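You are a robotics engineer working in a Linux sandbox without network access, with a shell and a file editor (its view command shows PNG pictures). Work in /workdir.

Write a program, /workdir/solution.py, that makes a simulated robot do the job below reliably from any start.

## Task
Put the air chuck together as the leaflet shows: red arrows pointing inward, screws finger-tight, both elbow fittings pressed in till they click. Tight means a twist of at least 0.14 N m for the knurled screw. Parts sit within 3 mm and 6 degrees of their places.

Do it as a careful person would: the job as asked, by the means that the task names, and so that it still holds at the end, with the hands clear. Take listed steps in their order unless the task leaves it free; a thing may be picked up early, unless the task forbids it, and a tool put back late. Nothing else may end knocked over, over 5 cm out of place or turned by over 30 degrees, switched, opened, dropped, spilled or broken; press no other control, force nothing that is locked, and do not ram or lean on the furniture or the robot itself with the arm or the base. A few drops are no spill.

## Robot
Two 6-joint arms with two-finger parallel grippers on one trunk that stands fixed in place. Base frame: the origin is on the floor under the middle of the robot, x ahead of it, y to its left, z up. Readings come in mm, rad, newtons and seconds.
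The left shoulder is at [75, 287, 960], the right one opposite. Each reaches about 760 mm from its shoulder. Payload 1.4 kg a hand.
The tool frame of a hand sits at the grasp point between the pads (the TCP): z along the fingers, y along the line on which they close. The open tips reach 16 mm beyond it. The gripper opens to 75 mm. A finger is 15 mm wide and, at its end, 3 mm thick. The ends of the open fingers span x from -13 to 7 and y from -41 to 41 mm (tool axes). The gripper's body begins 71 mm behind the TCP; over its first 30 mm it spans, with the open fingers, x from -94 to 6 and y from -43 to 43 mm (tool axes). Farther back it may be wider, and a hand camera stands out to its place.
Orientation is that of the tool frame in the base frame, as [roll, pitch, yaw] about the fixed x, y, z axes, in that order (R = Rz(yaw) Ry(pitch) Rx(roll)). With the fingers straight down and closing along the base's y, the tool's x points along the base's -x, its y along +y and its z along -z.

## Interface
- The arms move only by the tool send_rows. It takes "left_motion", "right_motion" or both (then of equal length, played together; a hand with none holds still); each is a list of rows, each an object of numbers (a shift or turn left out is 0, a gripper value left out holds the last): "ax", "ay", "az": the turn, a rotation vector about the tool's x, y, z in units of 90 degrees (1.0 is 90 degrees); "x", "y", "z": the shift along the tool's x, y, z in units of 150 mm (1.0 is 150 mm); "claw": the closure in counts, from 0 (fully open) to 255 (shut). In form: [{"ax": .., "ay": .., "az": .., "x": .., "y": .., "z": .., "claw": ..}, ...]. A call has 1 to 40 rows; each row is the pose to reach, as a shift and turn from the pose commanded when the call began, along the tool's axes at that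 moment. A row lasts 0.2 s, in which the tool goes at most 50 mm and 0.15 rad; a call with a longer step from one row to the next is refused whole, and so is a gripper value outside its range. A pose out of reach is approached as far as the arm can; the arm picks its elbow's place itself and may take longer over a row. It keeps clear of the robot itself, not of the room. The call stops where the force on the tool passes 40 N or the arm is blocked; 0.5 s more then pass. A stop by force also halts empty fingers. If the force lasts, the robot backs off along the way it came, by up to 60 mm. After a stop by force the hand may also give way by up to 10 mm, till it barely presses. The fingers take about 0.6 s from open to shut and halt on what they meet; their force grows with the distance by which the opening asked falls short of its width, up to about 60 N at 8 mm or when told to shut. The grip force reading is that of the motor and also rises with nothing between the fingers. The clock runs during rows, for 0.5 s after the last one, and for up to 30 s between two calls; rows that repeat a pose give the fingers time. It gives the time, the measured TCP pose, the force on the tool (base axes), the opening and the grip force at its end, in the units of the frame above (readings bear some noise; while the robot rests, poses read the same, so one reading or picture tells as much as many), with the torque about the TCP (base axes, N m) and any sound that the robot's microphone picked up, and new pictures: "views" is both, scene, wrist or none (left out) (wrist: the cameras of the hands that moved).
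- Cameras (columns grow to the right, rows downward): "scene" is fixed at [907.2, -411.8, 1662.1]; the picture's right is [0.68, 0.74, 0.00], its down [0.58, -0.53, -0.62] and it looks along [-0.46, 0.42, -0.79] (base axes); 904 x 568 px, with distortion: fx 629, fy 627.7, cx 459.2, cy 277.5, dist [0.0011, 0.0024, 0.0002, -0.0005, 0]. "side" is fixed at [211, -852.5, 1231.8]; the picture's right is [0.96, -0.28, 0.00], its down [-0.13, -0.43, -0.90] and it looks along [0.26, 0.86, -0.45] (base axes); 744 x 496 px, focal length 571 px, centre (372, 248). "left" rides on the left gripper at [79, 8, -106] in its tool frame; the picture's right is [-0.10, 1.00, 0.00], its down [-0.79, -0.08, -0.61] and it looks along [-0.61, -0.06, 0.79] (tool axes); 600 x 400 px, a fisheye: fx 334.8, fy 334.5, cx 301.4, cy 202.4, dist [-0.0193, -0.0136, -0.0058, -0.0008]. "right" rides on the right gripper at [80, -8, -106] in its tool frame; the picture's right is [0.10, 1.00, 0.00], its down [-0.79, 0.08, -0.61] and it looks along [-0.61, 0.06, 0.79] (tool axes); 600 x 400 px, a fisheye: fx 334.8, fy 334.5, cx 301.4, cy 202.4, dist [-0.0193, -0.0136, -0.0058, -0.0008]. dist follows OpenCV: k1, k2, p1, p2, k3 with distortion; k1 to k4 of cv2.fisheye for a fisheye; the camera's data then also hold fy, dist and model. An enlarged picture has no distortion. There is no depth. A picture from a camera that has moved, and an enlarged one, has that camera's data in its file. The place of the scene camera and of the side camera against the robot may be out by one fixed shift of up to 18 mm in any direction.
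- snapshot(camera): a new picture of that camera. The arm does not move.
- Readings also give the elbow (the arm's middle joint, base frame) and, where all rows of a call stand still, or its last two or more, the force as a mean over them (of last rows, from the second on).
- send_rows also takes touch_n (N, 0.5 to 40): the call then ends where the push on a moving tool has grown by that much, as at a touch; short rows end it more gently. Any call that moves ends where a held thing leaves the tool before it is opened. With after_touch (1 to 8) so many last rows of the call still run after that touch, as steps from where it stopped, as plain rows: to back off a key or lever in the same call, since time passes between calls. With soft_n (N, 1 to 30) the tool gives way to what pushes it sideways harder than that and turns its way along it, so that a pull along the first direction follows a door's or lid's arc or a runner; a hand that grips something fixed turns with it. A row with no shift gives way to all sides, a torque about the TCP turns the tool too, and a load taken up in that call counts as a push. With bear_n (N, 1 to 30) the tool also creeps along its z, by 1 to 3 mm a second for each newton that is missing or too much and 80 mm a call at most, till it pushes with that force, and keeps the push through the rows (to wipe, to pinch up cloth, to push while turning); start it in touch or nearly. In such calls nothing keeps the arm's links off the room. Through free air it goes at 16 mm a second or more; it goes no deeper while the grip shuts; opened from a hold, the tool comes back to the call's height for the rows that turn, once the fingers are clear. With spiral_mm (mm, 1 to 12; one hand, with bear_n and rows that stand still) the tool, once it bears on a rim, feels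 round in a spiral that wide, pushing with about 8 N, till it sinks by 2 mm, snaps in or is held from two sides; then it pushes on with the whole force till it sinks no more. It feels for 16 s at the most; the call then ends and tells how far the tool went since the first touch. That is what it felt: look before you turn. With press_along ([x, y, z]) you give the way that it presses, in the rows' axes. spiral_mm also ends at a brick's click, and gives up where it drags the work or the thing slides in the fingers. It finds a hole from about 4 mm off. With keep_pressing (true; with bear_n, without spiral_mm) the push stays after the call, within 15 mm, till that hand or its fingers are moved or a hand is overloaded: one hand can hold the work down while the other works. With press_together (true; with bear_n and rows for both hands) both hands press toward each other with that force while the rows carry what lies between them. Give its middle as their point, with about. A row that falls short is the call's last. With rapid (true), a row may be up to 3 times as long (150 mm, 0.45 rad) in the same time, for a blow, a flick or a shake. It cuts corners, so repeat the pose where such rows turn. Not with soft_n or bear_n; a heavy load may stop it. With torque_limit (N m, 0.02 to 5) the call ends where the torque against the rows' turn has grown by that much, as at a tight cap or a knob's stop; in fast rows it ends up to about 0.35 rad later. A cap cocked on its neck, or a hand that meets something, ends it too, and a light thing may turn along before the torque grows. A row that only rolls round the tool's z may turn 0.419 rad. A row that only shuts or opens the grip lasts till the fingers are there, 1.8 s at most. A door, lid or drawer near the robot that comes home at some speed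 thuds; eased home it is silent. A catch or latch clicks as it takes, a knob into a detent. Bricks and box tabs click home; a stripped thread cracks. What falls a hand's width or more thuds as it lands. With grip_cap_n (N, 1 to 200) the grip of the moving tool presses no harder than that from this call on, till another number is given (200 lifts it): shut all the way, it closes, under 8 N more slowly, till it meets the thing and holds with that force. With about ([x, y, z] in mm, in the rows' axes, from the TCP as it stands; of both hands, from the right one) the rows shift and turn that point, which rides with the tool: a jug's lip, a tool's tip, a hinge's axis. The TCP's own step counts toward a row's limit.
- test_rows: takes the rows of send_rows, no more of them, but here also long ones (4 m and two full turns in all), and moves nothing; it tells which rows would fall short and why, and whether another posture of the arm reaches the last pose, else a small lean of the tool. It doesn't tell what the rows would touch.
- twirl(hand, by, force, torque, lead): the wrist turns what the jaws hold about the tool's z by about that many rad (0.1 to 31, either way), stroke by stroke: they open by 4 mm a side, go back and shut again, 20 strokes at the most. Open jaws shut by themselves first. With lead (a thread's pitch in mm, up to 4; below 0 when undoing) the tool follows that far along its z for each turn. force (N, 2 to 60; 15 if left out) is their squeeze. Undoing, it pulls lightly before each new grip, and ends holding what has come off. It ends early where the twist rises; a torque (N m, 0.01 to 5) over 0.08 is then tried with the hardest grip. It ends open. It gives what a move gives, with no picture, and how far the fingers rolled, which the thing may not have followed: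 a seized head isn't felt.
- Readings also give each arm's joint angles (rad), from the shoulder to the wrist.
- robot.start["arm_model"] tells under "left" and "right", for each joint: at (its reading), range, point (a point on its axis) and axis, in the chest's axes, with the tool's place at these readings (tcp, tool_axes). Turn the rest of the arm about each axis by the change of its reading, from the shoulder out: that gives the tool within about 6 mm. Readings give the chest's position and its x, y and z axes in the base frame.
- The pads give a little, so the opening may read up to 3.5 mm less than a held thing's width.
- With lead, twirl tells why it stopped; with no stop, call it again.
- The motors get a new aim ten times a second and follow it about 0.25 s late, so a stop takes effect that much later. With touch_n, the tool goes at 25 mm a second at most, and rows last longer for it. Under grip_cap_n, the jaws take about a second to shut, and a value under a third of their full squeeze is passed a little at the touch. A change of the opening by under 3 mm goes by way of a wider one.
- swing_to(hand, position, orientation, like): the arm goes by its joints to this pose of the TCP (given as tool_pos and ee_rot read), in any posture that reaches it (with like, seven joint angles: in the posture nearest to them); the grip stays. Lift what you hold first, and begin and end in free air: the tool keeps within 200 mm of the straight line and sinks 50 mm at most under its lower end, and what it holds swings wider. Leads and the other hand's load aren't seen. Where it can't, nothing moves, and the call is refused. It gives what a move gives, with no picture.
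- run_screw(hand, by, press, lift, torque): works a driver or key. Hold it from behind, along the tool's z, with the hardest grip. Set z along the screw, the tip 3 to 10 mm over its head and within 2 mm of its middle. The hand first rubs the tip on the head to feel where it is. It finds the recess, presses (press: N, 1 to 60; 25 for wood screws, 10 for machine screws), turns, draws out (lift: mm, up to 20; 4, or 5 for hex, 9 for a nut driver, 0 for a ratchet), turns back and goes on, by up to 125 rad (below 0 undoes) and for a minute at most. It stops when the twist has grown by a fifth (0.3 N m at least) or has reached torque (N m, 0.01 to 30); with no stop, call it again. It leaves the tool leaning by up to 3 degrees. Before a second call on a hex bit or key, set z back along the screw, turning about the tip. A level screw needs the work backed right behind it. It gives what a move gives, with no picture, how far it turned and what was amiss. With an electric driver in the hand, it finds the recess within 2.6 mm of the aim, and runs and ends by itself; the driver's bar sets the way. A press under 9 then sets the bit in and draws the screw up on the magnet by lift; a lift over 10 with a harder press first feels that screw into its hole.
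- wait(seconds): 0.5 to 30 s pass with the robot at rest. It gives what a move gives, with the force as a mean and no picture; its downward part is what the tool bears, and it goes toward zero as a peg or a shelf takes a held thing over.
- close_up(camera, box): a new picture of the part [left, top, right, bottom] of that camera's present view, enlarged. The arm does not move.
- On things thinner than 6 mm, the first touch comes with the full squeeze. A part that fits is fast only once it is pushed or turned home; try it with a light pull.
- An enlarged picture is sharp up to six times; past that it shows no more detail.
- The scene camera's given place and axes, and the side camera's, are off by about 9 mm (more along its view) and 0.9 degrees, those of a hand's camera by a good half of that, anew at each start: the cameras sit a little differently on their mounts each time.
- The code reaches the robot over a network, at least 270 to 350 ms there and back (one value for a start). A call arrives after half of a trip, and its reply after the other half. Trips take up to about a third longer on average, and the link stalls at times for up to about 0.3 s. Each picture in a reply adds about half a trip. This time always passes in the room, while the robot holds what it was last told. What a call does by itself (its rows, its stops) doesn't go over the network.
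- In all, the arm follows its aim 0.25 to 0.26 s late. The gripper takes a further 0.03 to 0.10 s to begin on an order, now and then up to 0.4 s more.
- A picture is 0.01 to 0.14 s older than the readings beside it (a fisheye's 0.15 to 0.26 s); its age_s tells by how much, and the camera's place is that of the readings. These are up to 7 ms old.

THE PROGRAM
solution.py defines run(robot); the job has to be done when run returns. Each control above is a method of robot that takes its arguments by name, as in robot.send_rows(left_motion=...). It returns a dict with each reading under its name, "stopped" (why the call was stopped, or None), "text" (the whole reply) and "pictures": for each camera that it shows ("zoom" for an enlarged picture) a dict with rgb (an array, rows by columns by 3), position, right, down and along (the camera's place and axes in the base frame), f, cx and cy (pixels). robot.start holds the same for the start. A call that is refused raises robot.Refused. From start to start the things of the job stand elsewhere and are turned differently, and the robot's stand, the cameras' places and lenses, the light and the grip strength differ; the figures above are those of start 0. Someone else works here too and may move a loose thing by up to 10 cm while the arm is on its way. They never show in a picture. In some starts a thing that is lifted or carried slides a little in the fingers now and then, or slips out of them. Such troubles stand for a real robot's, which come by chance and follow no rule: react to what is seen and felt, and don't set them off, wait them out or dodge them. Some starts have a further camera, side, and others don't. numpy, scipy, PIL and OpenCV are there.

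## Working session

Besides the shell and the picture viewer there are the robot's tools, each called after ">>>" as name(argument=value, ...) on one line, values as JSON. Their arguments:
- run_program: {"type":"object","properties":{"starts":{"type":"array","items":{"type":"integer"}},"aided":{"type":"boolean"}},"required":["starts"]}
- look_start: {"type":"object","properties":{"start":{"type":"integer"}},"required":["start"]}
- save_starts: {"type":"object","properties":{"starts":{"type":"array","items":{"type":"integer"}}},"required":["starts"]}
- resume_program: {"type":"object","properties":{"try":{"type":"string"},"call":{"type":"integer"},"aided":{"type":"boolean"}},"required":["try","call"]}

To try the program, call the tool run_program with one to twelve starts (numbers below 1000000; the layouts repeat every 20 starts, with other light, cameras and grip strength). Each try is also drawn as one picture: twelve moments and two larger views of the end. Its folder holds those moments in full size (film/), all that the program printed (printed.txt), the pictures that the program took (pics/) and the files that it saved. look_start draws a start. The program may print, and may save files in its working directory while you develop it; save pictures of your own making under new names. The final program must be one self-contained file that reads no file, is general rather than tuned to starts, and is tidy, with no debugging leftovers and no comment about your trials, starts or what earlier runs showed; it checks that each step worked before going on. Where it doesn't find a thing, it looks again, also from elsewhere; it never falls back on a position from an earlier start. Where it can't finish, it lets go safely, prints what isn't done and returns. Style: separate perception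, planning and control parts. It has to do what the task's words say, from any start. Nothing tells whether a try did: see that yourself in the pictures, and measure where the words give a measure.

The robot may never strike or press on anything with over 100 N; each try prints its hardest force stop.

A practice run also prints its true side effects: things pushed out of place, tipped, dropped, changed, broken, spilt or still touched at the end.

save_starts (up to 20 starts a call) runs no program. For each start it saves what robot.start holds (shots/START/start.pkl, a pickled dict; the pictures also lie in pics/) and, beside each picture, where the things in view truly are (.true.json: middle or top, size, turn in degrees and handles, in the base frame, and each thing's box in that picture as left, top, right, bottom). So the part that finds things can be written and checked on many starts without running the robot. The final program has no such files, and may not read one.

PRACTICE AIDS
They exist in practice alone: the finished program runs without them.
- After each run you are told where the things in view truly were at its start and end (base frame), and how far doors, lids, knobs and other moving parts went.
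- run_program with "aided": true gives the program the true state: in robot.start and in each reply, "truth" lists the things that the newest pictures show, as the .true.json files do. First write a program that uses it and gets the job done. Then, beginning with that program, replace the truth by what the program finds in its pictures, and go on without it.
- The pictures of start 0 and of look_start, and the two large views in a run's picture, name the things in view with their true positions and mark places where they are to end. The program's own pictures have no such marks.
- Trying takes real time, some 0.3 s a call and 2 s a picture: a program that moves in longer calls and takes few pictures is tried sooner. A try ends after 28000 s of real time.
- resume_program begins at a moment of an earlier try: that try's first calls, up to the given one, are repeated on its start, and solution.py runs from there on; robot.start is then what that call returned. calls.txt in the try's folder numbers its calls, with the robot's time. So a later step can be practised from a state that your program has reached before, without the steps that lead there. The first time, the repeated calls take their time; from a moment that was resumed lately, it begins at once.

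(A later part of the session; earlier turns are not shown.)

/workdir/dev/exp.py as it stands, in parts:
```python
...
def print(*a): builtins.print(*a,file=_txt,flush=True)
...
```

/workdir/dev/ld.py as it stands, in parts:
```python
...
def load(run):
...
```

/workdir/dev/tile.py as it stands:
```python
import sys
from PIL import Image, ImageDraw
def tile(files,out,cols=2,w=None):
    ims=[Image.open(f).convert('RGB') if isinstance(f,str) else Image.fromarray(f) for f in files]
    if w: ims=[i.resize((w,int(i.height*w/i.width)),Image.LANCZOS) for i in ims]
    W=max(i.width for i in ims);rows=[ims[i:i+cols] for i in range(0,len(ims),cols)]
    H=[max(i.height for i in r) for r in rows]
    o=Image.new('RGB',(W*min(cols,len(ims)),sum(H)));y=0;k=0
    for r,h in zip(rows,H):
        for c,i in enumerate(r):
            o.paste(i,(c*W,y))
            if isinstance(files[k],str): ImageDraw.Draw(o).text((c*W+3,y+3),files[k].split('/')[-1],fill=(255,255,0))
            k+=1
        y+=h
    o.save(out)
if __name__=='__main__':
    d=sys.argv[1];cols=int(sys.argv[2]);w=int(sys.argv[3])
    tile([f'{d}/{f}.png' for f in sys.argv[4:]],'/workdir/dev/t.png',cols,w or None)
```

```bash
cd /workdir; cat src/a_base.py src/b_arm.py
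```

```text
import cv2
import numpy as np
from scipy.spatial.transform import Rotation

# ======================================================================================
# Geometry helpers. Lengths are in mm; a pose is a 4 x 4 matrix.
# ======================================================================================

UP = np.array([0.0, 0.0, 1.0])
DEG = np.pi / 180


def pose(p=(0, 0, 0), R=None):
    T = np.eye(4)
    T[:3, 3] = p
    if R is not None:
        T[:3, :3] = R
    return T


def rot(v):
    return cv2.Rodrigues(np.asarray(v, float))[0]


def rotvec(R):
    return Rotation.from_matrix(R[:3, :3]).as_rotvec()


def yawed(degrees):
    return rot(UP * degrees * DEG)


def flat(x, y, z, yaw=0.0):
    return pose((x, y, z), yawed(yaw))


def yaw_of(T):
    return np.arctan2(T[1, 0] - T[0, 1], T[0, 0] + T[1, 1]) / DEG


def tilt_of(T):
    return np.arccos(np.clip(T[2, 2], -1, 1)) / DEG


def wrap(degrees, period=360.0):
    return (degrees + period / 2) % period - period / 2


def inv(T):
    return pose(-T[:3, :3].T @ T[:3, 3], T[:3, :3].T)


def apply(T, P):
    return np.asarray(P, float) @ T[:3, :3].T + T[:3, 3]


def twist(d):
    """The pose of a shift d[:3] and a turn d[3:]."""
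    return pose(d[:3], rot(d[3:]))


def untwist(T):
    return np.r_[T[:3, 3], rotvec(T)]


def shifted(T, d):
    return pose(T[:3, 3] + d, T[:3, :3])


def turned(T, v, about):
    """T turned by the rotation vector v about a point, both in the base frame."""
    R = rot(v)
    return pose(about - R @ about, R) @ T


def norm(v):
    return float(np.linalg.norm(v))


def unit(v):
    return np.asarray(v, float) / max(norm(v), 1e-9)


def spread(shift, turn):
    """Information matrix of a pose with these standard deviations (mm, degrees)."""
    s = np.r_[np.broadcast_to(shift, 3), np.broadcast_to(turn, 3) * DEG]
    return np.diag(1 / s ** 2)


# ======================================================================================
# The robot's own geometry, and its calibration from pictures of the chuck body
# ======================================================================================

UPPER_ARM, FOREARM, FOREARM_BEND, WRIST_LINK = 264.0, np.hypot(60, 245), np.arctan2(60, 245), 74.0
WRIST_IN_TOOL = np.array([-44.0, 0.0, -166.3])
JOINT_LOW = np.array([-2.5, -1.4, 0.42, -1.50, 0.15, -2.02])
JOINT_HIGH = np.array([2.5, 2.0, 2.90, 1.50, 2.98, 2.02])


def tool_turn(heading, tilt):
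    """Fingers down, leaning by tilt so that they point toward heading; they close on the level."""
    return yawed(heading) @ rot([0, -tilt * DEG, 0]) @ np.diag([-1.0, 1.0, -1.0])


def heading_of(T):
    return np.arctan2(-T[0, 1], T[1, 1]) / DEG


class Linkage:
    """Nominal kinematics of one arm."""

    def __init__(self, side):
        g = self.sign = 1.0 if side == 'left' else -1.0
        self.points = np.array([[60, 0, 920], [80, 0, 960], [80, 0, 1224], [20, 0, 1469], [20, 0, 1543],
                                [20, 0, 1543]]) + [0, 300 * g, 0]
        self.axes = np.array([[0, 0, -g], [0, 1, 0], [0, 1, 0], [0, 1, 0], [-g, 0, 0], [0, 1, 0]])
        R = np.array([[1, 0, 0], [0, 0, -g], [0, g, 0]])
        self.tool = pose(self.points[5] - R @ WRIST_IN_TOOL, R)

    def frames(self, q):
        """The tool's pose, and a point and the axis of each joint."""
        R, p, points, axes = np.eye(3), np.zeros(3), [], []
        for point, axis, angle in zip(self.points, self.axes, q):
            points.append(R @ point + p)
            axes.append(R @ axis)
            R = R @ rot(axis * angle)
            p = points[-1] - R @ point
        return pose(p, R) @ self.tool, np.array(points), np.array(axes)

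    def forward(self, q):
        return self.frames(q)[0]

    def jacobian(self, q, at):
        _, points, axes = self.frames(q)
        return np.vstack([np.cross(axes, at - points).T, axes.T])

    def inverse(self, T):
        """Joint angles for a tool pose; the arm comes out straight if the pose is too far."""
        g, x, z = self.sign, T[:3, 0], T[:3, 2]
        wrist = apply(T, WRIST_IN_TOOL) - self.points[0] * [1, 1, 0]
        azimuth = np.arctan2(wrist[1], wrist[0])
        out, across = yawed(azimuth / DEG)[:, :2].T
        pitch = np.arctan2(z @ out, z[2]) % (2 * np.pi)
        r = wrist @ out - 20 - WRIST_LINK * np.sin(pitch)
        h = wrist[2] - 960 - WRIST_LINK * np.cos(pitch)
        bend = np.arccos(np.clip((r * r + h * h - UPPER_ARM ** 2 - FOREARM ** 2) / (2 * UPPER_ARM * FOREARM), -1, 1))
        shoulder = np.arctan2(r, h) - np.arctan2(FOREARM * np.sin(bend), UPPER_ARM + FOREARM * np.cos(bend))
        elbow = bend + FOREARM_BEND
        m = out * np.cos(pitch) - UP * np.sin(pitch)
        return np.array([-g * azimuth, shoulder, elbow, pitch - shoulder - elbow,
                         np.arccos(np.clip(-g * z @ across, -1, 1)), np.arctan2(-g * x @ np.cross(z, m), x @ m)])

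    def weight_torques(self, q):
        """Rough torques (N m) of the arm's own weight."""
        T, P, A = self.frames(q)
        centres = np.array([(P[1] + P[2]) / 2, (P[2] + P[3]) / 2, (P[3] + P[4]) / 2, P[4], apply(T, [-44, 0, -90])])
        masses = np.triu(np.tile([1.2, 1.0, 0.5, 0.4, 0.7], (6, 1)), -1)
        levers = masses @ centres - masses.sum(1, keepdims=True) * P
        return np.sum(A * np.cross(levers, -9.81e-3 * UP), axis=1)


def joint_room(q):
    """How far the nearest joint is from its limit (rad); below zero is out of reach."""
    return float(np.min(np.minimum(q - JOINT_LOW, JOINT_HIGH - q)))


class ArmModel:
    """Where the tool and the camera truly are, given what the motors read.

    The unknowns are, per joint, an offset, a sag under weight and a play, and the camera's seat.
    """

    USUAL = np.r_[np.zeros(6), [0, 0.5, 1, 7, 7, 3], [3.5, 1.2, 1, 1, 2, 1], np.zeros(6)] * np.repeat([1e-3, 1], [18, 6])
    SCATTER = np.r_[np.full(6, 0.04), np.array([1, 1, 2, 3, 3, 3, 1.5, 1, 1, 1.5, 1.5, 1.5]) * 1e-3, [4] * 3, [0.008] * 3]

    def __init__(self, side, mount):
        self.linkage = Linkage(side)
        self.nominal_mount = mount
        self.values = self.USUAL.copy()

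    @property
    def mount(self):
        return self.nominal_mount @ twist(self.values[18:])

    def effects(self, q, strain):
        return np.array([np.ones(6), self.linkage.weight_torques(q), -np.tanh(strain / 0.005)])

    def true_joints(self, q, strain):
        return q + np.sum(self.effects(q, strain) * self.values[:18].reshape(3, 6), axis=0)

    def tool(self, q, strain=np.zeros(6)):
        return self.linkage.forward(self.true_joints(q, strain))

    def joints(self, T, strain=np.zeros(6)):
        """The readings at which the tool truly has the pose T."""
        q = true = self.linkage.inverse(T)
        for _ in range(2):
            q = q + true - self.true_joints(q, strain)
        return q


def screws_of(points, axes):
    """Twists about the origin of turns about these lines, as columns."""
    return np.vstack([np.cross(points, axes).T, axes.T])


class Calibration:
    """Least-squares fit of both arms' models and of the chuck body's place to all sightings of it."""

    def __init__(self, models, place):
        self.models, self.sightings, self.seats = models, [], {}
        self.guess = np.r_[place, 0.0]
        self.place = self.guess.copy()

    @property
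    def body(self):
        return flat(*self.place[:3], self.place[3] / DEG)

    def add(self, side, q, strain, camera_in_body, info):
        self.sightings.append((side, q, strain, camera_in_body, np.linalg.inv(info + spread(30, 10))))
        for _ in range(4 if len(self.sightings) < 12 else 1):
            self.improve()

    def add_seat(self, side, camera_in_tool, info):
        """Takes in a sighting of the hand's own fingers."""
        covariance = np.linalg.inv(info + spread(30, 10)) + np.linalg.inv(spread(0.2, 0.7))
        self.seats[side] = camera_in_tool, np.linalg.inv(covariance)
        for _ in range(2):
            self.improve()

    def improve(self):
        sides = list(self.models)
        scatter = np.r_[ArmModel.SCATTER, ArmModel.SCATTER, 60, 60, 2, 0.2]
        off = np.concatenate([self.models[s].values - ArmModel.USUAL for s in sides] + [self.place - self.guess])
        H, pull, to_body = np.diag(scatter ** -2.0), -off / scatter ** 2, inv(self.body)
        for side, q, strain, seen, covariance in self.sightings:
            model, first = self.models[side], 24 * sides.index(side)
            T, P, A = model.linkage.frames(model.true_joints(q, strain))
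            camera = to_body @ T @ model.mount
            joints = screws_of(apply(to_body, P), A @ to_body[:3, :3].T)
            J = np.zeros((6, 52))
            J[:, first:first + 18] = np.tile(joints, 3) * model.effects(q, strain).ravel()
            J[:3, first + 18:first + 21] = camera[:3, :3]
            J[:, first + 21:first + 24] = screws_of(camera[:3, 3], camera[:3, :3].T)
            J[:3, 48:51], J[5, 51] = -to_body[:3, :3], -1
            error = untwist(seen @ inv(camera))
            W = np.linalg.inv(4 * covariance + 1e-6 * joints @ joints.T + np.linalg.inv(spread(0.2, 0.05)))
            W = W / (1 + error @ W @ error / 40) if len(self.sightings) > 10 else W
            H += J.T @ W @ J
            pull += J.T @ W @ error
        for side, (seen, W) in self.seats.items():
            mount, first = self.models[side].mount, 24 * sides.index(side) + 18
            J = np.c_[np.r_[mount[:3, :3], np.zeros((3, 3))], screws_of(mount[:3, 3], mount[:3, :3].T)]
            H[first:first + 6, first:first + 6] += J.T @ W @ J
            pull[first:first + 6] += J.T @ W @ untwist(seen @ inv(mount))
        step = np.linalg.solve(H, pull)
        for k, side in enumerate(sides):
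            self.models[side].values += step[24 * k:24 * k + 24]
        self.place += step[48:]
```

```bash
cd /workdir; cat src/c_track.py src/d_shapes.py
```

```text
# ======================================================================================
# Perception: fitting a shape's edges to a picture
# ======================================================================================


class View:
    """A picture without distortion, the pose of its camera, and what may hide things in it."""

    def __init__(self, picture, camera, blockers=()):
        self.rgb = np.ascontiguousarray(picture['rgb'])
        self.f = float(picture['f'])
        self.centre = np.array([picture['cx'], picture['cy']], float) - 0.5
        self.size = np.array(self.rgb.shape[1::-1])
        self.camera = camera
        self.blockers = list(blockers)
        self.tone = np.sqrt(self.rgb.astype(np.float32) + 4) * 16
        self._slopes = {}

    def project(self, P):
        X = apply(inv(self.camera), P)
        return X[..., :2] / np.maximum(X[..., 2:], 1.0) * self.f + self.centre

    def ray(self, uv):
        xy = (np.asarray(uv, float) - self.centre) / self.f
        return np.concatenate([xy, np.ones_like(xy[..., :1])], -1) @ self.camera[:3, :3].T

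    def on_level(self, uv, z):
        d = self.ray(uv)
        return self.camera[:3, 3] + d * (z - self.camera[2, 3]) / d[..., 2:]

    def contains(self, uv, margin=3):
        return np.all((uv > margin) & (uv < self.size - 1 - margin), axis=-1)

    def slopes(self, blur):
        """Colour gradients along columns and rows, as one six-channel picture."""
        if blur not in self._slopes:
            soft = cv2.GaussianBlur(self.tone, (0, 0), blur)
            self._slopes[blur] = [cv2.Sobel(soft, cv2.CV_32F, *o, ksize=3) / 8 for o in ((1, 0), (0, 1))]
        return self._slopes[blur]


def sample(image, uv):
    uv = np.asarray(uv, np.float32)
    return cv2.remap(image, uv[..., 0], uv[..., 1], cv2.INTER_LINEAR, borderMode=cv2.BORDER_REPLICATE)


RAY_STEPS = np.r_[0.6, 1.0, 1.5, 2.2, np.arange(3, 30, 1.3), np.arange(30, 150, 2.5)]


def in_sight(view, P, solids):
    """Which points the camera sees; solids are (shape, pose) pairs."""
    eye = view.camera[:3, 3]
    seen = view.contains(view.project(P))
    for shape, T in solids:
        index = np.flatnonzero(seen)
        start = apply(inv(T), P[index])
        way = apply(inv(T), eye) - start
        way /= np.linalg.norm(way, axis=1, keepdims=True)
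        along = -np.einsum('ij,ij->i', start - shape.middle, way)
        closest = start - shape.middle + way * np.maximum(along, 0)[:, None]
        near = np.linalg.norm(closest, axis=1) < shape.radius
        if near.any():
            Q = start[near, None] + way[near, None] * RAY_STEPS[:, None]
            seen[index[near][shape.inside(Q[..., 0], Q[..., 1], Q[..., 2]).any(1)]] = False
    return seen


def visible_edges(view, shape, T, others=()):
    P, D, W = shape.edges(apply(inv(T), view.camera[:3, 3]))
    seen = in_sight(view, apply(T, P), [(shape, T), *view.blockers, *others])
    return P[seen], D[seen], W[seen]


def project_edges(view, T, P, D):
    """Pixels and picture normals of edge points, and how a twist of T moves them along those."""
    M = inv(view.camera) @ T
    X, tangent = apply(M, P), D @ M[:3, :3].T
    depth = np.maximum(X[:, 2:], 1.0)
    xy = X[:, :2] / depth
    t = tangent[:, :2] - xy * tangent[:, 2:]
    n = np.c_[-t[:, 1], t[:, 0]] / np.maximum(np.linalg.norm(t, axis=1, keepdims=True), 1e-6)
    g = (np.c_[n, -np.sum(n * xy, 1)] * view.f / depth) @ M[:3, :3]
    return xy * view.f + view.centre, n, np.c_[g, np.cross(P, g)]


def edge_peaks(view, uv, n, reach, blur):
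    """Along each normal: the offsets of gradient peaks and their weights, from 0 to 1."""
    offsets = np.arange(-reach - 1, reach + 1.01, 0.5)
    t = np.c_[-n[:, 1], n[:, 0]]
    gx, gy = view.slopes(blur)
    across = along = 0
    for side in (-1.5, 0, 1.5):
        at = (uv + t * side)[:, None] + n[:, None] * offsets[:, None]
        a, b = sample(gx, at), sample(gy, at)
        across = across + a * n[:, None, :1] + b * n[:, None, 1:]
        along = along + a * t[:, None, :1] + b * t[:, None, 1:]
    s, c = np.linalg.norm(across, axis=2) / 5.2, np.linalg.norm(along, axis=2) / 5.2
    left, mid, right = s[:, :-2], s[:, 1:-1], s[:, 2:]
    peak = (mid > left) & (mid >= right)
    fine = 0.25 * (left - right) / np.minimum(left - 2 * mid + right, -1e-6)
    strength = mid ** 2 / (mid ** 2 + (1.6 / blur) ** 2)
    straight = np.exp(-(c[:, 1:-1] / (mid + 0.3)) ** 2 / 0.3)
    return offsets[1:-1] + np.where(peak, fine, 0), np.where(peak, strength * straight, 0)


def match(offsets, weights, moved, width):
    """Mean offset of the peaks near each edge point, and how sure that is."""
    d = offsets - moved[:, None]
    w = weights * np.exp(-0.5 * (d / width) ** 2)
    total = w.sum(1)
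    return (w * d).sum(1) / np.maximum(total, 1e-9), total / (total + 0.25)


class Fit:
    """A fitted pose, its information matrix, and the share of the visible edges that were found."""

    def __init__(self, T, info, share, count):
        self.T, self.info, self.share, self.count = T, info, share, count


def fit_shape(views, shape, T0, prior, reach=2.5, others=(), start=None):
    """Refines the pose T0 (prior: its information matrix); edges may lie reach mm off."""
    views = views if isinstance(views, list) else [views]
    T = (T0 if start is None else start).copy()
    scales = [v.f / norm(v.camera[:3, 3] - apply(T, shape.middle)) for v in views]
    info, share, count = np.zeros((6, 6)), 0.0, 0
    widths = np.geomspace(reach / 2, 0.12, int(np.ceil(np.log(reach / 0.24) / np.log(1.7))) + 1)
    for stage, width_mm in enumerate(widths):
        if stage in (0, 2):
            edges = [visible_edges(v, shape, T, others) for v in views]
        terms = []
        for view, scale, (P, D, W) in zip(views, scales, edges):
            if len(P) < 6:
                continue
            width = max(width_mm * scale, 0.7)
            uv, n, J = project_edges(view, T, P, D)
            blur = 0.7 if width < 3 else 1.4
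            terms.append((J, W, width, *edge_peaks(view, uv, n, int(2.5 * width + 2), blur)))
        if not terms:
            break
        d, off = np.zeros(6), untwist(inv(T0) @ T)
        for _ in range(6):
            info, pull, found = np.zeros((6, 6)), np.zeros(6), []
            for J, W, width, offsets, weights in terms:
                error, sure = match(offsets, weights, J @ d, width)
                w = W * sure / (1.0 + 0.5 * width) ** 2
                info += J.T @ (J * w[:, None])
                pull += J.T @ (w * error)
                found.append(sure)
            d += np.linalg.solve(info + prior, pull - prior @ (off + d))
        T = T @ twist(d)
        found = np.concatenate(found)
        share, count = float(found.mean() / 0.75), len(found)
    return Fit(T, info, share, count)


def search_shape(view, shape, T0, span, yaws=(0,), step=2.0, others=(), keep=3):
    """The best-matching poses among level shifts of T0 by up to span mm and turns by yaws."""
    scale = view.f / norm(view.camera[:3, 3] - apply(T0, shape.middle))
    gx, gy = view.slopes(1.4)
    maps = []
    for k in range(8):
        c, s = np.cos(k * np.pi / 8), np.sin(k * np.pi / 8)
        a, b = np.linalg.norm(gx * c + gy * s, axis=2), np.linalg.norm(gy * c - gx * s, axis=2)
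        m = a ** 2 / (a ** 2 + 4.0) * np.exp(-(b / (a + 0.3)) ** 2 / 0.3)
        size = int(step * scale * 0.3) * 2 + 1
        m = cv2.GaussianBlur(cv2.dilate(m, np.ones((size, size))), (0, 0), max(step * scale * 0.25, 0.6))
        maps.append(np.pad((m - 0.7 * cv2.blur(m, (4 * size + 15,) * 2))[1:-1, 1:-1], 1))
    maps = np.array(maps)
    g = np.arange(-span, span + step / 2, step)
    shifts = np.stack([*np.meshgrid(g, g), np.zeros((len(g), len(g)))], -1).reshape(-1, 3)
    found = []
    for yaw in yaws:
        T = turned(T0, UP * yaw * DEG, T0[:3, 3])
        P, D, _ = visible_edges(view, shape, T, others)
        if len(P) < 6:
            continue
        P, D = (a[np.linspace(0, len(a) - 1, min(len(a), 200)).astype(int)] for a in (P, D))
        n = project_edges(view, T, P, D)[1]
        bins = np.round(np.arctan2(n[:, 1], n[:, 0]) / np.pi * 8).astype(int) % 8
        uv = np.clip(np.round(view.project(apply(T, P) + shifts[:, None])), 0, view.size - 1).astype(int)
        score = maps[bins, uv[..., 1], uv[..., 0]].mean(1)
        found += [(score[i], shifted(T, shifts[i])) for i in np.argsort(-score)[:12]]
    best = []
    for _, T in sorted(found, key=lambda f: -f[0]):
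        if all(norm(T[:3, 3] - B[:3, 3]) > 1.5 * step or abs(wrap(yaw_of(T) - yaw_of(B))) > 7 for B in best):
            best.append(T)
    return best[:keep]


# ======================================================================================
# Perception: the parts as the leaflet draws them
# ======================================================================================


class Shape:
    """Edges that show in a picture, and the solid that hides what lies behind it."""

    def __init__(self, middle, radius):
        self.middle, self.radius = np.array(middle, float), radius
        self.curves, self.columns = [], []

    def add(self, P, D, weight):
        self.curves.append((P, np.broadcast_to(D, P.shape), np.full(len(P), weight)))

    def circle(self, r, z, at=(0, 0), n=16, keep=None, weight=1.0):
        a = (np.arange(n) + 0.5) * 2 * np.pi / n
        P = np.c_[at[0] + r * np.cos(a), at[1] + r * np.sin(a), np.full(n, z)]
        kept = slice(None) if keep is None else keep(P[:, 0], P[:, 1])
        self.add(P[kept], np.c_[-np.sin(a), np.cos(a), np.zeros(n)][kept], weight)

    def line(self, a, b, n=6, weight=1.0):
        a, b = np.array(a, float), np.array(b, float)
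        self.add(np.linspace(a, b, n + 2)[1:-1], unit(b - a), weight)

    def outline(self, corners, gap=2.0, weight=1.0):
        for a, b in zip(corners, np.roll(corners, -1, axis=0)):
            self.line(a, b, max(int(norm(b - a) / gap), 1), weight)

    def column(self, r, low, high, at=(0, 0), n=4):
        """An upright cylinder, whose two edges depend on where it is seen from."""
        self.columns.append((r, low, high, np.array(at, float), n))

    def inside(self, x, y, z):
        return np.zeros(np.shape(x), bool)

    def edges(self, eye):
        curves = list(self.curves)
        for r, low, high, at, n in self.columns:
            way = eye[:2] - at
            toward, aside = np.arctan2(way[1], way[0]), np.arccos(min(r / max(norm(way), 1e-6), 1))
            for a in (toward - aside, toward + aside):
                foot = at + r * np.array([np.cos(a), np.sin(a)])
                P = np.c_[np.tile(foot, (n, 1)), np.linspace(low, high, n + 2)[1:-1]]
                curves.append((P, np.tile(UP, (n, 1)), np.ones(n)))
        return [np.concatenate(c) for c in zip(*curves)]


SKIN = 0.25


def rectangle(x0, x1, y0, y1, z):
    return np.array([[x0, y0, z], [x1, y0, z], [x1, y1, z], [x0, y1, z]], float)


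class Body(Shape):
    """The fixed chuck body. Origin: the middle of its top face; x points away from the manifold."""

    SCREW_HOLES = [(x, y) for x in (42.43, -42.43) for y in (42.43, -42.43)]
    POCKETS = [28 * np.array([np.cos(a * DEG), np.sin(a * DEG)]) for a in (0, 120, 240)]
    PORTS = [(-106.0, 25.0), (-106.0, -25.0)]
    FLOOR, NOTCH, STEP, MANIFOLD, PLATE = -44.2, -12.0, -6.0, -30.0, -52.0

    def __init__(self):
        super().__init__((-20, 0, -25), 165)
        for r, z in ((49.9, -1), (50.9, 0)):
            self.circle(r, z, n=90, keep=lambda x, y: np.abs(x) > 10)
        for r, z in ((69.5, 0), (70.5, -1), (75.4, -6.1), (76, -6.7)):
            self.circle(r, z, n=110)
        self.column(76, self.PLATE, -7, n=10)
        for at in self.SCREW_HOLES:
            self.circle(5.8, 0, at)
            self.circle(5, -0.8, at)
        for at in self.POCKETS:
            self.circle(9.25, self.FLOOR, at, 20)
            self.circle(8.25, self.FLOOR - 1, at, 20)
        for at in self.PORTS:
            self.circle(5, self.MANIFOLD, at)
            self.circle(4.25, self.MANIFOLD - 0.75, at)
        for a in (1, -1):
            self.column(3, 0, 6.8, (64 * a, 0))
            self.circle(1.8, 8, (64 * a, 0), 8)
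            for z in (0, self.NOTCH):
                self.line((-8.25, 68 * a, z), (8.25, 68 * a, z))
            for x in (8.25, -8.25):
                for z in (0, self.NOTCH):
                    self.line((x, 52 * a, z), (x, 68 * a, z))
                for y in (49.2, 68):
                    self.line((x, y * a, -1), (x, y * a, self.NOTCH), 4)
            self.line((-126, 45 * a, -30.1), (-80, 45 * a, -30.1), 14)
            self.line((-126, 103.6 * a, -51.7), (90, 103.6 * a, -51.7), 30, 0.3)
        for x in (-130, -76.4):
            self.line((x, -41, -30.1), (x, 41, -30.1), 20)
        for x in (-134.6, 98.3):
            self.line((x, -95, -51.7), (x, 95, -51.7), 30, 0.3)

    def inside(self, x, y, z):
        r, ax, ay = np.hypot(x, y), np.abs(x), np.abs(y)
        outer = np.where(z < -6.1 - SKIN, 76 - np.maximum(z + 6.7, 0), 70.5 - np.maximum(z + 1, 0))
        wall = (z < -SKIN) & (r < outer - SKIN) & ((r > 49.9 + SKIN + np.maximum(z + 1, 0)) | (z < self.FLOOR - 1.3))
        wall &= ~((ax < 8.25 + SKIN) & (ay < 68 + SKIN) & (z > self.NOTCH - SKIN))
        wall &= np.hypot(ax - 42.43, ay - 42.43) > 5 + SKIN + np.maximum(z + 0.8, 0)
        manifold = (x > -129) & (x < -77.5) & (ay < 44) & (z < self.MANIFOLD - SKIN)
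        manifold &= np.hypot(x + 106, ay - 25) > 4.25 + SKIN + np.maximum(z - self.MANIFOLD + 1, 0)
        return wall | manifold | ((np.hypot(ax - 64, y) < 3 - SKIN) & (z < 6.8))


class Gripper(Shape):
    """A generous solid round a gripper at some opening, in its tool frame."""

    def __init__(self, width):
        super().__init__((-30, 0, -30), 130)
        self.width = width

    def inside(self, x, y, z):
        out, back = np.abs(y) - self.width / 2, 20 - z
        finger = (back > 0) & (z > -110) & (x < 10) & (x > -16 - 0.9 * back) & (out > -3) & (out < 7 + 0.4 * back)
        return finger | ((z < -66) & (z > -110) & (x < 10) & (x > -94) & (np.abs(y) < 60))


class Fingertips(Shape):
    """The outline of both fingers as their own camera sees it, in the tool frame."""

    LINES = [((7, 2.9, 15), (7, 6.1, -3), 14), ((7, 6.9, -10), (7, 19.6, -40), 16), ((7, 0, 16), (7, 2.4, 16), 4)]
    BACK = [((5, 0, 16), (-3, 0, 16.45), 8), ((-10.2, 0.28, 12), (-22.5, 0.48, -2), 12),
            ((-24.5, 0.66, -5), (-40.7, 1.87, -22), 12)]

    def __init__(self, width):
        super().__init__((0, 0, 0), 0)
        for a, b, n in self.LINES + (self.BACK if width > 30 else []):
            for side in (1, -1):
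                self.line(*((np.array([a, b]) + [0, width / 2, 0]) * [1, side, 1]), n)
```

```bash
cd /workdir; cat src/f_hand.py dev/xa.py dev/build.py dev/S.py dev/pf.py
```

```text
# ======================================================================================
# Control: one arm with its gripper and camera
# ======================================================================================


class Failure(Exception):
    """A step did not work."""


def claw_for(width):
    return float(np.clip(255 * (1 - width / 75), 0, 255))


def read_pose(reply, side):
    return pose(reply[side + '_tool_pos'], Rotation.from_euler('xyz', reply[side + '_ee_rot']).as_matrix())


def camera_pose(picture):
    axes = np.array([picture['right'], picture['down'], picture['along']]).T
    return pose(picture['position'], Rotation.from_matrix(axes).as_matrix())


class Hand:
    """Sends joint aims as rows, and makes up for the joints' friction."""

    def __init__(self, robot, side):
        self.robot, self.side = robot, side
        picture = robot.start['pictures'][side]
        self.lens = {k: picture[k] for k in ('f', 'fy', 'cx', 'cy', 'dist')}
        self.frame = np.array(picture['rgb'].shape[1::-1])
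        self.model = ArmModel(side, inv(read_pose(robot.start, side)) @ camera_pose(picture))
        self.linkage = self.model.linkage
        self.take(robot.start)
        self.aim = self.linkage.inverse(read_pose(robot.start, side))
        self.fix = np.eye(4)
        self.drag = np.array([5.0, 20, 10, 8, 11, 8]) * 1e-3
        self.bias = np.zeros(6)
        self.other = None

    def take(self, reply):
        """Joint angles from the coarse joint readings and the finer pose reading together."""
        q, read = np.delete(reply[self.side + '_joint angles'], 2), read_pose(reply, self.side)
        T = self.linkage.forward(q)
        J, W = self.linkage.jacobian(q, T[:3, 3]), spread(0.08, 0.07)
        error = np.r_[read[:3, 3] - T[:3, 3], rotvec(read @ inv(T))]
        self.q = q + np.linalg.solve(J.T @ W @ J + np.eye(6) / 0.0007 ** 2, J.T @ W @ error)
        self.width = reply[self.side + '_grip_width']
        self.force = np.array(reply[self.side + '_force'])

    @property
    def strain(self):
        return self.aim - self.q

    @property
    def T(self):
        return self.fix @ self.model.tool(self.q, self.strain)

    @property
    def camera(self):
        return self.T @ self.model.mount

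    def joints(self, T, strain=np.zeros(6)):
        return self.model.joints(inv(self.fix) @ T, strain)

    def play(self, aims, width=None, **options):
        """Runs joint aims, one a row. Returns the last reply; raises Failure where the arm stops short."""
        for first in range(0, len(aims), 40):
            base, rows = inv(self.linkage.forward(self.aim)), []
            for q in aims[first:first + 40]:
                step = untwist(base @ self.linkage.forward(q)) / np.repeat([150, np.pi / 2], 3)
                rows.append(dict(zip(('x', 'y', 'z', 'ax', 'ay', 'az'), map(float, step))))
                if width is not None:
                    rows[-1]['claw'] = claw_for(width)
            reply = self.robot.send_rows(**{self.side + '_motion': rows}, **options)
            self.take(reply)
            self.other.take(reply)
            self.aim = np.array(q)
            if reply['stopped'] or 'out of reach' in reply:
                self.aim = self.q.copy()
                raise Failure(f'the {self.side} arm stopped short')
        return reply

    def steps(self, a, b, pace=1.0):
        """Rows from joints a to b, each within the share pace of the longest row."""
        n = 1
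        while True:
            path = np.linspace(a, b, n + 1)
            poses = [self.linkage.forward(q) for q in path]
            size = max(max(norm(d[:3]) / 40, norm(d[3:]) / 0.12)
                       for d in (untwist(inv(A) @ B) for A, B in zip(poses, poses[1:]))) / pace
            if size <= 1:
                return list(path[1:])
            n = max(n + 1, int(n * size))
import pickle,traceback
np.set_printoptions(precision=2,suppress=True,linewidth=200)
_f=open('log.txt','w');LOG=[]
def say(*a): print(*a,file=_f,flush=True)
BODY=Body()
def look_pose(h,target,dist,heading,elev,up=0):
    R=tool_turn(heading,52.3+up-elev);d=yawed(heading)@[np.cos(elev*DEG),0,-np.sin(elev*DEG)]
    return pose(target-dist*d-R@h.model.mount[:3,3],R)
def go(h,T,width=None,pace=1):
    q=h.joints(T) if T.ndim==2 else T
    assert joint_room(q)>0,q
    s=np.sign(q-h.q);h.play(h.steps(h.aim,q+s*h.drag,pace)+[q+s*h.drag],width);return q
def zoom(h,P,tag,m=8):
    X=apply(inv(h.camera),P);r=np.hypot(X[:,0],X[:,1]);th=np.arctan2(r,X[:,2]);k=h.lens['dist']
    d=th*(1+k[0]*th**2+k[1]*th**4+k[2]*th**6+k[3]*th**8)/r
    uv=np.c_[h.lens['cx']+h.lens['f']*X[:,0]*d,h.lens['cy']+h.lens['fy']*X[:,1]*d];lo=uv.min(0)-m;hi=uv.max(0)+m
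    box=[int(max(lo[0],90)),int(max(lo[1],0)),int(min(hi[0],510)),int(min(hi[1],400))]
    p=h.robot.close_up(camera=h.side,box=box)['pictures']['zoom']
    LOG.append(dict(tag=tag,side=h.side,pic=dict(p,rgb=cv2.imencode('.png',np.ascontiguousarray(p['rgb']))[1].tobytes()),cam=h.camera,q=h.q,aim=h.aim,T=h.T,w=h.width,oT=h.other.T,ow=h.other.width,oq=h.other.q,oaim=h.other.aim))
    return View(p,h.camera,[(Gripper(h.width),h.T)])
def ball(c,r,hs=(0,)):
    a=np.arange(12)*np.pi/6;return np.vstack([np.c_[c[0]+r*np.cos(a),c[1]+r*np.sin(a),np.full(12,c[2]+z)] for z in hs])
def sight(h,C,span,add=True,tag='body'):
    v=zoom(h,apply(C.body,ball((-10,0,0),85+span/2,(0,-35))),tag)
    c=search_shape(v,BODY,C.body,span,range(-9,10,3) if span>30 else (-2,0,2),4 if span>30 else 2,keep=4) if span>4 else [C.body]
    f=max([fit_shape(v,BODY,T,spread(15,4),8 if span>30 else 4) for T in c],key=lambda f:f.share)
    Z=inv(f.T)@v.camera;T=C.body@Z@inv(h.model.mount)
    if add:
        say(tag,h.side,'share %.2f'%f.share,'err',T[:3,3]-h.T[:3,3],rotvec(T@inv(h.T))/DEG)
        if f.share>.65: C.add(h.side,h.q,h.strain,Z,f.info)
    LOG[-1].update(Z=Z,info=f.info,share=f.share)
    return T,f
def tips(h,C):
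    T=np.eye(4);info=spread(5,.5);M=h.model.mount
    for w in(75,25):
        h.play([h.aim]*3,w);v=zoom(h,apply(h.T,[[0,-w/2-16,20],[0,w/2+16,20],[7,0,-30],[10,0,28]]),'own');v.camera=M;v.blockers=[]
        S=Fingertips(w);f=max([fit_shape(v,S,T,info,6 if w>30 else 2,start=shifted(T,(x,y,x*.7))) for x in((-5,0,5) if w>30 else (0,)) for y in((-5,0,5) if w>30 else(0,))],key=lambda f:f.share)
        T,info=f.T,info+f.info;say('tips',h.side,w,f.share,untwist(T)*[1,1,1,57,57,57])
    C.add_seat(h.side,inv(T)@M,info);h.play([h.aim],75)
def calibrate(robot):
    L,R=Hand(robot,'left'),Hand(robot,'right');L.other,R.other=R,L
    C=Calibration(dict(left=L.model,right=R.model),[560,0,800])
    for h in(L,R): go(h,pose((380,h.linkage.sign*300,960),tool_turn(0,0)))
    for h in(L,R):
        g=h.linkage.sign;tips(h,C)
        for i,(dist,hd,el,up) in enumerate([(260,-30,40,10),(220,-85,25,10),(220,12,28,10),(170,-30,22,0),(200,-55,38,15),(300,-5,30,0)]):
            T=look_pose(h,C.body[:3,3],dist,hd*g,el,up)
            if joint_room(h.joints(T))<0.0: say('skip',i,h.joints(T));continue
            go(h,T);sight(h,C,70 if i==0 else 16)
        go(h,pose((400,g*200,940),tool_turn(-g*20,20)))
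    for h in(L,R): say(h.model.values*np.r_[[1e3]*18,1,1,1,1e3,1e3,1e3])
    say(C.place)
    return L,R,C
def run(robot):
    try: exp(robot)
    except Exception: say(traceback.format_exc());print(traceback.format_exc()[-600:])
    pickle.dump(LOG,open('log.pkl','wb'))
import sys,glob
src=''.join(open(f).read() for f in sorted(glob.glob('/workdir/src/*.py')))
for f in sys.argv[1:]: src+='\n'+open(f).read()
open('/workdir/solution.py','w').write(src);compile(src,'solution.py','exec');print(len(src.splitlines()),'lines')
"""loads all src parts into this namespace, plus drawing helpers"""
import sys,glob,pickle,time,json,os
sys.path.insert(0,'/workdir/dev')
for _f in sorted(glob.glob('/workdir/src/*.py')): exec(compile(open(_f).read(),_f,'exec'))
from tile import tile
np.set_printoptions(precision=2,suppress=True,linewidth=200)
def bright(rgb,g=.7): return np.clip((rgb/255.)**g*255,0,255).astype('u1')
def draw(view,items,s=1,others=(),size=10):
    im=cv2.resize(bright(view.rgb),None,fx=s,fy=s,interpolation=cv2.INTER_CUBIC)
    for it,col in zip(items,[(0,255,0),(255,0,255),(0,255,255),(255,255,0)]*9):
        shape,T=it
        P,D,W=visible_edges(view,shape,T,[i for i in items if i is not it]+list(others))
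        for u in view.project(apply(T,P)):
            u=(u+.5)*s-.5;cv2.circle(im,(int(u[0]*16),int(u[1]*16)),size,col,-1,cv2.LINE_AA,4)
    return im
def load(run,tag=None):
    L=pickle.load(open(f'/workdir/runs/{run}/log.pkl','rb'))
    L=[e for e in L if tag is None or e['tag'].startswith(tag)]
    for e in L:
        if 'pic' in e: e['pic']['rgb']=cv2.imdecode(np.frombuffer(e['pic']['rgb'],np.uint8),-1)
    return L
from S import *
def parfit(make,d,free,groups,widths,prior,sig=2.0,quiet=False):
    """groups: dicts with views, T (updated), T0, optional others. make(d,view)->shape"""
    d=dict(d);d0=dict(d);n=len(free)
    for wmm in widths:
        H=np.eye(n)/sig**2;g=-np.array([d[k]-d0[k] for k in free])/sig**2;sh=[];keep=[]
        for G in groups:
            M=np.zeros((6+n,6+n));b=np.zeros(6+n);T=G['T'];pr=G.get('prior',prior)
            for w in G['views']:
                S=make(d,w);eye=apply(inv(T),w.camera[:3,3]);P,D,W=S.edges(eye);k=in_sight(w,apply(T,P),[(S,T),*w.blockers,*G.get('others',())])
                if k.sum()<5: continue
                uv,nn,J=project_edges(w,T,P[k],D[k]);B=np.array([np.sum(J[:,:3]*(make({**d,f:d[f]+.001},w).edges(eye)[0]-P)[k],1)/.001 for f in free]).reshape(n,k.sum()).T
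                width=max(wmm*w.f/norm(eye-S.middle),.7)
                e,sure=match(*edge_peaks(w,uv,nn,int(2.5*width+2),.7 if width<3 else 1.4),np.zeros(len(uv)),width);wt=sure*W[k]/(1+.5*width)**2
                A=np.c_[J,B];M+=A.T@(A*wt[:,None]);b+=A.T@(wt*e);sh.append(sure.mean()/.75)
                if len(groups)>20: w._slopes={}
            b[:6]-=pr@untwist(inv(G['T0'])@T);Mi=np.linalg.inv(M[:6,:6]+pr)
            H+=M[6:,6:]-M[6:,:6]@Mi@M[:6,6:];g+=b[6:]-M[6:,:6]@Mi@b[:6];keep.append((Mi,M[:6,6:],b[:6]))
        x=np.linalg.solve(H,g)
        for G,(Mi,C,b) in zip(groups,keep): G['T']=G['T']@twist(Mi@(b-C@x))
        for k,v in zip(free,x): d[k]=round(float(d[k]+v),3)
    if not quiet: print('share',np.round(sh,2),'\n',{k:round(d[k],2) for k in free},'\nsd',np.sqrt(np.diag(np.linalg.inv(H))))
    return d
def undistort(p,f=520):
    g=(np.arange(600)+.5-300)/f;X,Y=np.meshgrid(g,g);r=np.hypot(X,Y);th=np.arctan(r);k=p['dist']
    s=th*(1+k[0]*th**2+k[1]*th**4+k[2]*th**6+k[3]*th**8)/r
    return dict(p,rgb=cv2.remap(p['rgb'],(p['cx']-.5+p['f']*X*s).astype('f4'),(p['cy']-.5+p['fy']*Y*s).astype('f4'),cv2.INTER_CUBIC),f=f,cx=300,cy=300)
```

View /workdir/start0/pics/000_scene.png

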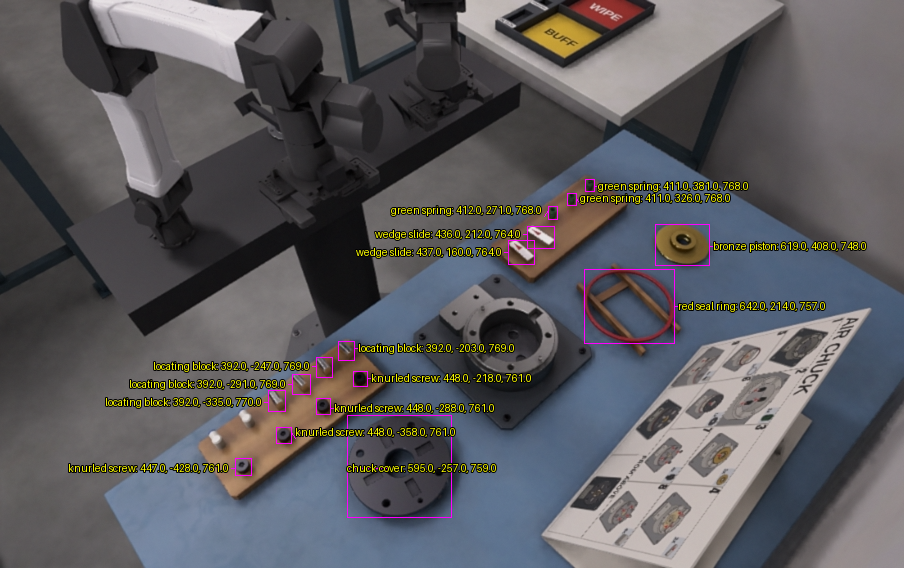

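```bash
cd /workdir; cat dev/x2.py dev/r1.py dev/r2.py dev/ld.py dev/tile.py; ls runs; ls runs/010_start1 shots/0 shots/0/pics; cat shots/0/pics/000_scene.true.json | head -c 3500
```

```text
def exp(robot):
    L,R=Hand(robot,'left'),Hand(robot,'right');L.other,R.other=R,L
    go(R,pose((380,-300,960),tool_turn(0,0)))
    for T0,hd in((pose((564,0,850),tool_turn(-30,30)),-30),(pose((400,200,830),tool_turn(-15,10)),-15)):
        q0=L.linkage.inverse(T0);Y=yawed(hd)
        def rep(tag): say(tag,'dq',((L.q-q0)*1e3).round(1),'strain',(L.strain*1e3).round(1),'rad/lat/z',Y.T@(L.linkage.forward(L.q)[:3,3]-T0[:3,3]))
        for H,n in((20,3),(20,8),(8,2),(8,5)):
            q1=L.linkage.inverse(shifted(T0,[0,0,H]));go(L,q1);s=np.sign(q0-q1)*[0,1,1,1,0,0];say('H',H,n,(q0-q1)*1e3)
            for i in range(5):
                up=[q1-s*L.drag]*2+[q1]
                dn=[L.linkage.inverse(shifted(T0,[0,0,z]))+s*L.drag for z in np.linspace(H,0,n+1)]
                L.play(up+dn+[dn[-1]]+[q0+s*L.drag*.3]);rep(' ')
        for j,amp in((0,.015),(4,.03),(3,.03)):
            e=np.eye(6)[j]
            for d in(0,1,2,3,1,0):
                k=d*1e-3*(1 if j==0 else 3)
                L.play([q0-e*(amp+L.drag)]*2+[q0+e*(k+L.drag-amp*u) for u in(.75,.5,.25,0,0)]+[q0+e*(k+L.drag*.5)]);rep('j%d %.0f'%(j+1,k*1e3))
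from S import *
def hull(w,cons=True):
    P=[]
    for z in np.arange(16,-58,-3.):
        o=3+.33*(16-z) if cons else np.interp(-z,[-16,10,57],[2.8,7.2,27])
        xb=np.interp(-z,[-16,22,36,44],[-5,-41,-65,-94])
        for x in np.linspace(7,xb,5):
            for g in(1,-1): P+=[(x,g*(w/2+o),z),(x,g*w/2,z)]
    return np.array(P)
def clear(P):
    r=np.hypot(P[:,0],P[:,1]);d=np.where(P[:,2]<0,49.9-r,np.hypot(np.maximum(49.9-r,0),P[:,2]));return d.min()
B=flat(564,1,800);
for side in('left','right'):
  L=Linkage(side)
  for p in Body.POCKETS:
    res=[]
    for hd in range(-110,111,5):
        for t in range(-10,50,1):
            R=tool_turn(hd,t);T=pose(np.r_[p,-37]-R@[3,0,16],R)
            if min(joint_room(L.inverse(B@shifted(T,[0,0,z]))) for z in(0,58))<.03: continue
            res.append((clear(apply(T,hull(20))),clear(apply(T,hull(20,False))),hd,t))
    res.sort(reverse=True);print(side,p,np.array(res[:4]).round(1).tolist())
exec(open('dev/r1.py').read().split('B=flat')[0])
def clear(P):
    r=np.hypot(P[:,0],P[:,1]);d=np.where(P[:,2]<-1,49.9-r,np.hypot(np.maximum(50.4-r,0),P[:,2]+.5))
    n=np.minimum(np.minimum(8.25-np.abs(P[:,0]),P[:,2]+12),68-np.abs(P[:,1]))
    return np.maximum(d,n).min()
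B=flat(564,1,800);H=hull(18.5);H2=hull(18.5,False)
side='left';L=Linkage(side)
for foot,grip,xe,lean in((-46.5,6,4,0),(-46.5,6,4,4),(-46.5,6,4,8),(-45.5,5,5,4)):
  print(foot,grip,xe,lean)
  for p in Body.POCKETS[1:]:
    res=[]
    for hd in range(-110,60,10):
        for t in range(0,50,2):
          for roll in {-lean,0,lean}:
            R=tool_turn(hd,t);T=pose(np.r_[p,foot+20-grip]-R@[xe,0,16],R)
            T=turned(T,yawed(hd)[:,0]*roll*DEG,np.r_[p,foot])
            if joint_room(L.inverse(B@shifted(T,[0,0,10])))<.02: continue
            res.append((clear(apply(T,H)),clear(apply(T,H2)),hd,t,roll))
    res.sort(reverse=True);print('  ',p,np.array(res[:5]).round(1).tolist())
import sys; sys.path.insert(0,'/workdir/dev')
exec(open('/workdir/dev/lib0.py').read());exec(open('/workdir/dev/kin.py').read())
import cv2
from tile import tile
def load(run):
    log=pickle.load(open(f'/workdir/runs/{run}/log.pkl','rb'));V=[];last=None
    for e in log:
        for k,p in e['r']['pictures'].items(): p['rgb']=cv2.imdecode(np.frombuffer(p['rgb'],np.uint8),-1)
        if 'cmd' in e: last=e
        if 'zoom' in e:
            s=e['side'];r=last['r'];T=pose(r[s+'_tool_pos'],Rot.from_euler('xyz',r[s+'_ee_rot']).as_matrix())
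            V.append(dict(tag=e['tag'],side=s,pic=e['r']['pictures']['zoom'],T=T,cmd=last['cmd'],r=r,w=r[s+'_grip_width']))
    return log,V
import sys
from PIL import Image, ImageDraw
def tile(files,out,cols=2,w=None):
    ims=[Image.open(f).convert('RGB') if isinstance(f,str) else Image.fromarray(f) for f in files]
    if w: ims=[i.resize((w,int(i.height*w/i.width)),Image.LANCZOS) for i in ims]
    W=max(i.width for i in ims);rows=[ims[i:i+cols] for i in range(0,len(ims),cols)]
    H=[max(i.height for i in r) for r in rows]
    o=Image.new('RGB',(W*min(cols,len(ims)),sum(H)));y=0;k=0
    for r,h in zip(rows,H):
        for c,i in enumerate(r):
            o.paste(i,(c*W,y))
            if isinstance(files[k],str): ImageDraw.Draw(o).text((c*W+3,y+3),files[k].split('/')[-1],fill=(255,255,0))
            k+=1
        y+=h
    o.save(out)
if __name__=='__main__':
    d=sys.argv[1];cols=int(sys.argv[2]);w=int(sys.argv[3])
    tile([f'{d}/{f}.png' for f in sys.argv[4:]],'/workdir/dev/t.png',cols,w or None)
002_start0
003_start0
004_start0
004_start1
004_start2
005_start0
005_start20
005_start40
006_start0
007_start0
007_start1
008_start1
009_start1
010_start1
runs/010_start1:
calls.txt
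film
film.png
log.pkl
log.txt
pics
printed.txt
solution.py

shots/0:
pics
start.pkl

shots/0/pics:
000_left.json
000_left.png
000_left.true.json
000_right.json
000_right.png
000_right.true.json
000_scene.json
000_scene.png
000_scene.true.json
000_side.json
000_side.png
000_side.true.json
{"time_s": 0.0, "things": [{"name": "green spring", "centre": [411.0, 381.0, 768.0], "size": [16.0, 16.0, 20.0], "yaw": -90.0, "tilt": 0, "foot_top_z": [758.0, 778.0], "box": [585, 179, 594, 191]}, {"name": "green spring", "centre": [411.0, 326.0, 768.0], "size": [16.0, 16.0, 20.0], "yaw": -90.0, "tilt": 0, "foot_top_z": [758.0, 778.0], "box": [567, 193, 576, 205]}, {"name": "green spring", "centre": [412.0, 271.0, 768.0], "size": [16.0, 16.0, 20.0], "yaw": -90.0, "tilt": 0, "foot_top_z": [758.0, 778.0], "box": [548, 206, 557, 219]}, {"name": "bronze piston", "centre": [619.0, 408.0, 748.0], "size": [99.0, 99.0, 17.0], "yaw": -96.0, "tilt": 0, "foot_top_z": [740.0, 757.0], "box": [655, 224, 709, 265]}, {"name": "wedge slide", "centre": [436.0, 212.0, 764.0], "size": [52.0, 16.0, 12.0], "yaw": 4.0, "tilt": 0, "foot_top_z": [758.0, 770.0], "box": [527, 226, 554, 248]}, {"name": "wedge slide", "centre": [437.0, 160.0, 764.0], "size": [52.0, 16.0, 12.0], "yaw": -4.0, "tilt": 0, "foot_top_z": [758.0, 770.0], "box": [508, 240, 534, 264]}, {"name": "red seal ring", "centre": [642.0, 214.0, 757.0], "size": [153.0, 153.0, 6.0], "yaw": -100.0, "tilt": 0, "foot_top_z": [754.0, 760.0], "box": [584, 269, 674, 343]}, {"name": "chuck cover", "centre": [595.0, -257.0, 759.0], "size": [150.0, 150.0, 10.0], "yaw": -101.0, "tilt": 0, "foot_top_z": [754.0, 764.0], "box": [347, 415, 451, 517]}, {"name": "locating block", "centre": [392.0, -203.0, 769.0], "size": [24.0, 12.0, 23.0], "yaw": 3.0, "tilt": 0, "foot_top_z":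 [758.0, 781.0], "box": [338, 341, 354, 360]}, {"name": "locating block", "centre": [392.0, -247.0, 769.0], "size": [24.0, 12.0, 23.0], "yaw": -3.0, "tilt": 0, "foot_top_z": [758.0, 781.0], "box": [316, 357, 332, 377]}, {"name": "locating block", "centre": [392.0, -291.0, 769.0], "size": [24.0, 12.0, 23.0], "yaw": 3.0, "tilt": 0, "foot_top_z": [758.0, 781.0], "box": [292, 374, 310, 394]}, {"name": "locating block", "centre": [392.0, -335.0, 770.0], "size": [24.0, 12.0, 23.0], "yaw": -3.0, "tilt": 0, "foot_top_z": [758.0, 781.0], "box": [268, 390, 285, 411]}, {"name": "knurled screw", "centre": [448.0, -218.0, 761.0], "size": [20.0, 20.0, 30.0], "yaw": -90.0, "tilt": 0, "foot_top_z": [746.0, 776.0], "box": [353, 371, 367, 386]}, {"name": "knurled screw", "centre": [448.0, -288.0, 761.0], "size": [20.0, 20.0, 30.0], "yaw": -90.0, "tilt": 0, "foot_top_z": [746.0, 776.0], "box": [316, 398, 330, 414]}, {"name": "knurled screw", "centre": [448.0, -358.0, 761.0], "size": [20.0, 20.0, 30.0], "yaw": -90.0, "tilt": 0, "foot_top_z": [746.0, 776.0], "box": [276, 427, 291, 443]}, {"name": "knurled screw", "centre": [447.0, -428.0, 761.0], "size": [20.0, 20.0, 30.0], "yaw": -90.0, "tilt": 0, "foot_top_z": [746.0, 776.0], "box": [235, 458, 251, 475]}]}
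```

```bash
cd /workdir; cat > dev/v5.py <<'E'
from ld import *
log,V=load('005_start0')
print([(i,v['tag']) for i,v in enumerate(V) if i<8 or 21<i<31])
tile([V[i]['pic']['rgb'] for i in (1,2,3,4,5,6,23,24,25,26,27,28)],'/workdir/dev/t.png',4,450)
E
python dev/v5.py
```

```text
[(0, 'tray'), (1, 'spring'), (2, 'slide'), (3, 'slide'), (4, 'piston'), (5, 'ring'), (6, 'ring'), (7, 'chuck'), (22, 'tray'), (23, 'block'), (24, 'block'), (25, 'screw'), (26, 'elbow'), (27, 'elbow'), (28, 'cover'), (29, 'cover'), (30, 'chuck')]
```

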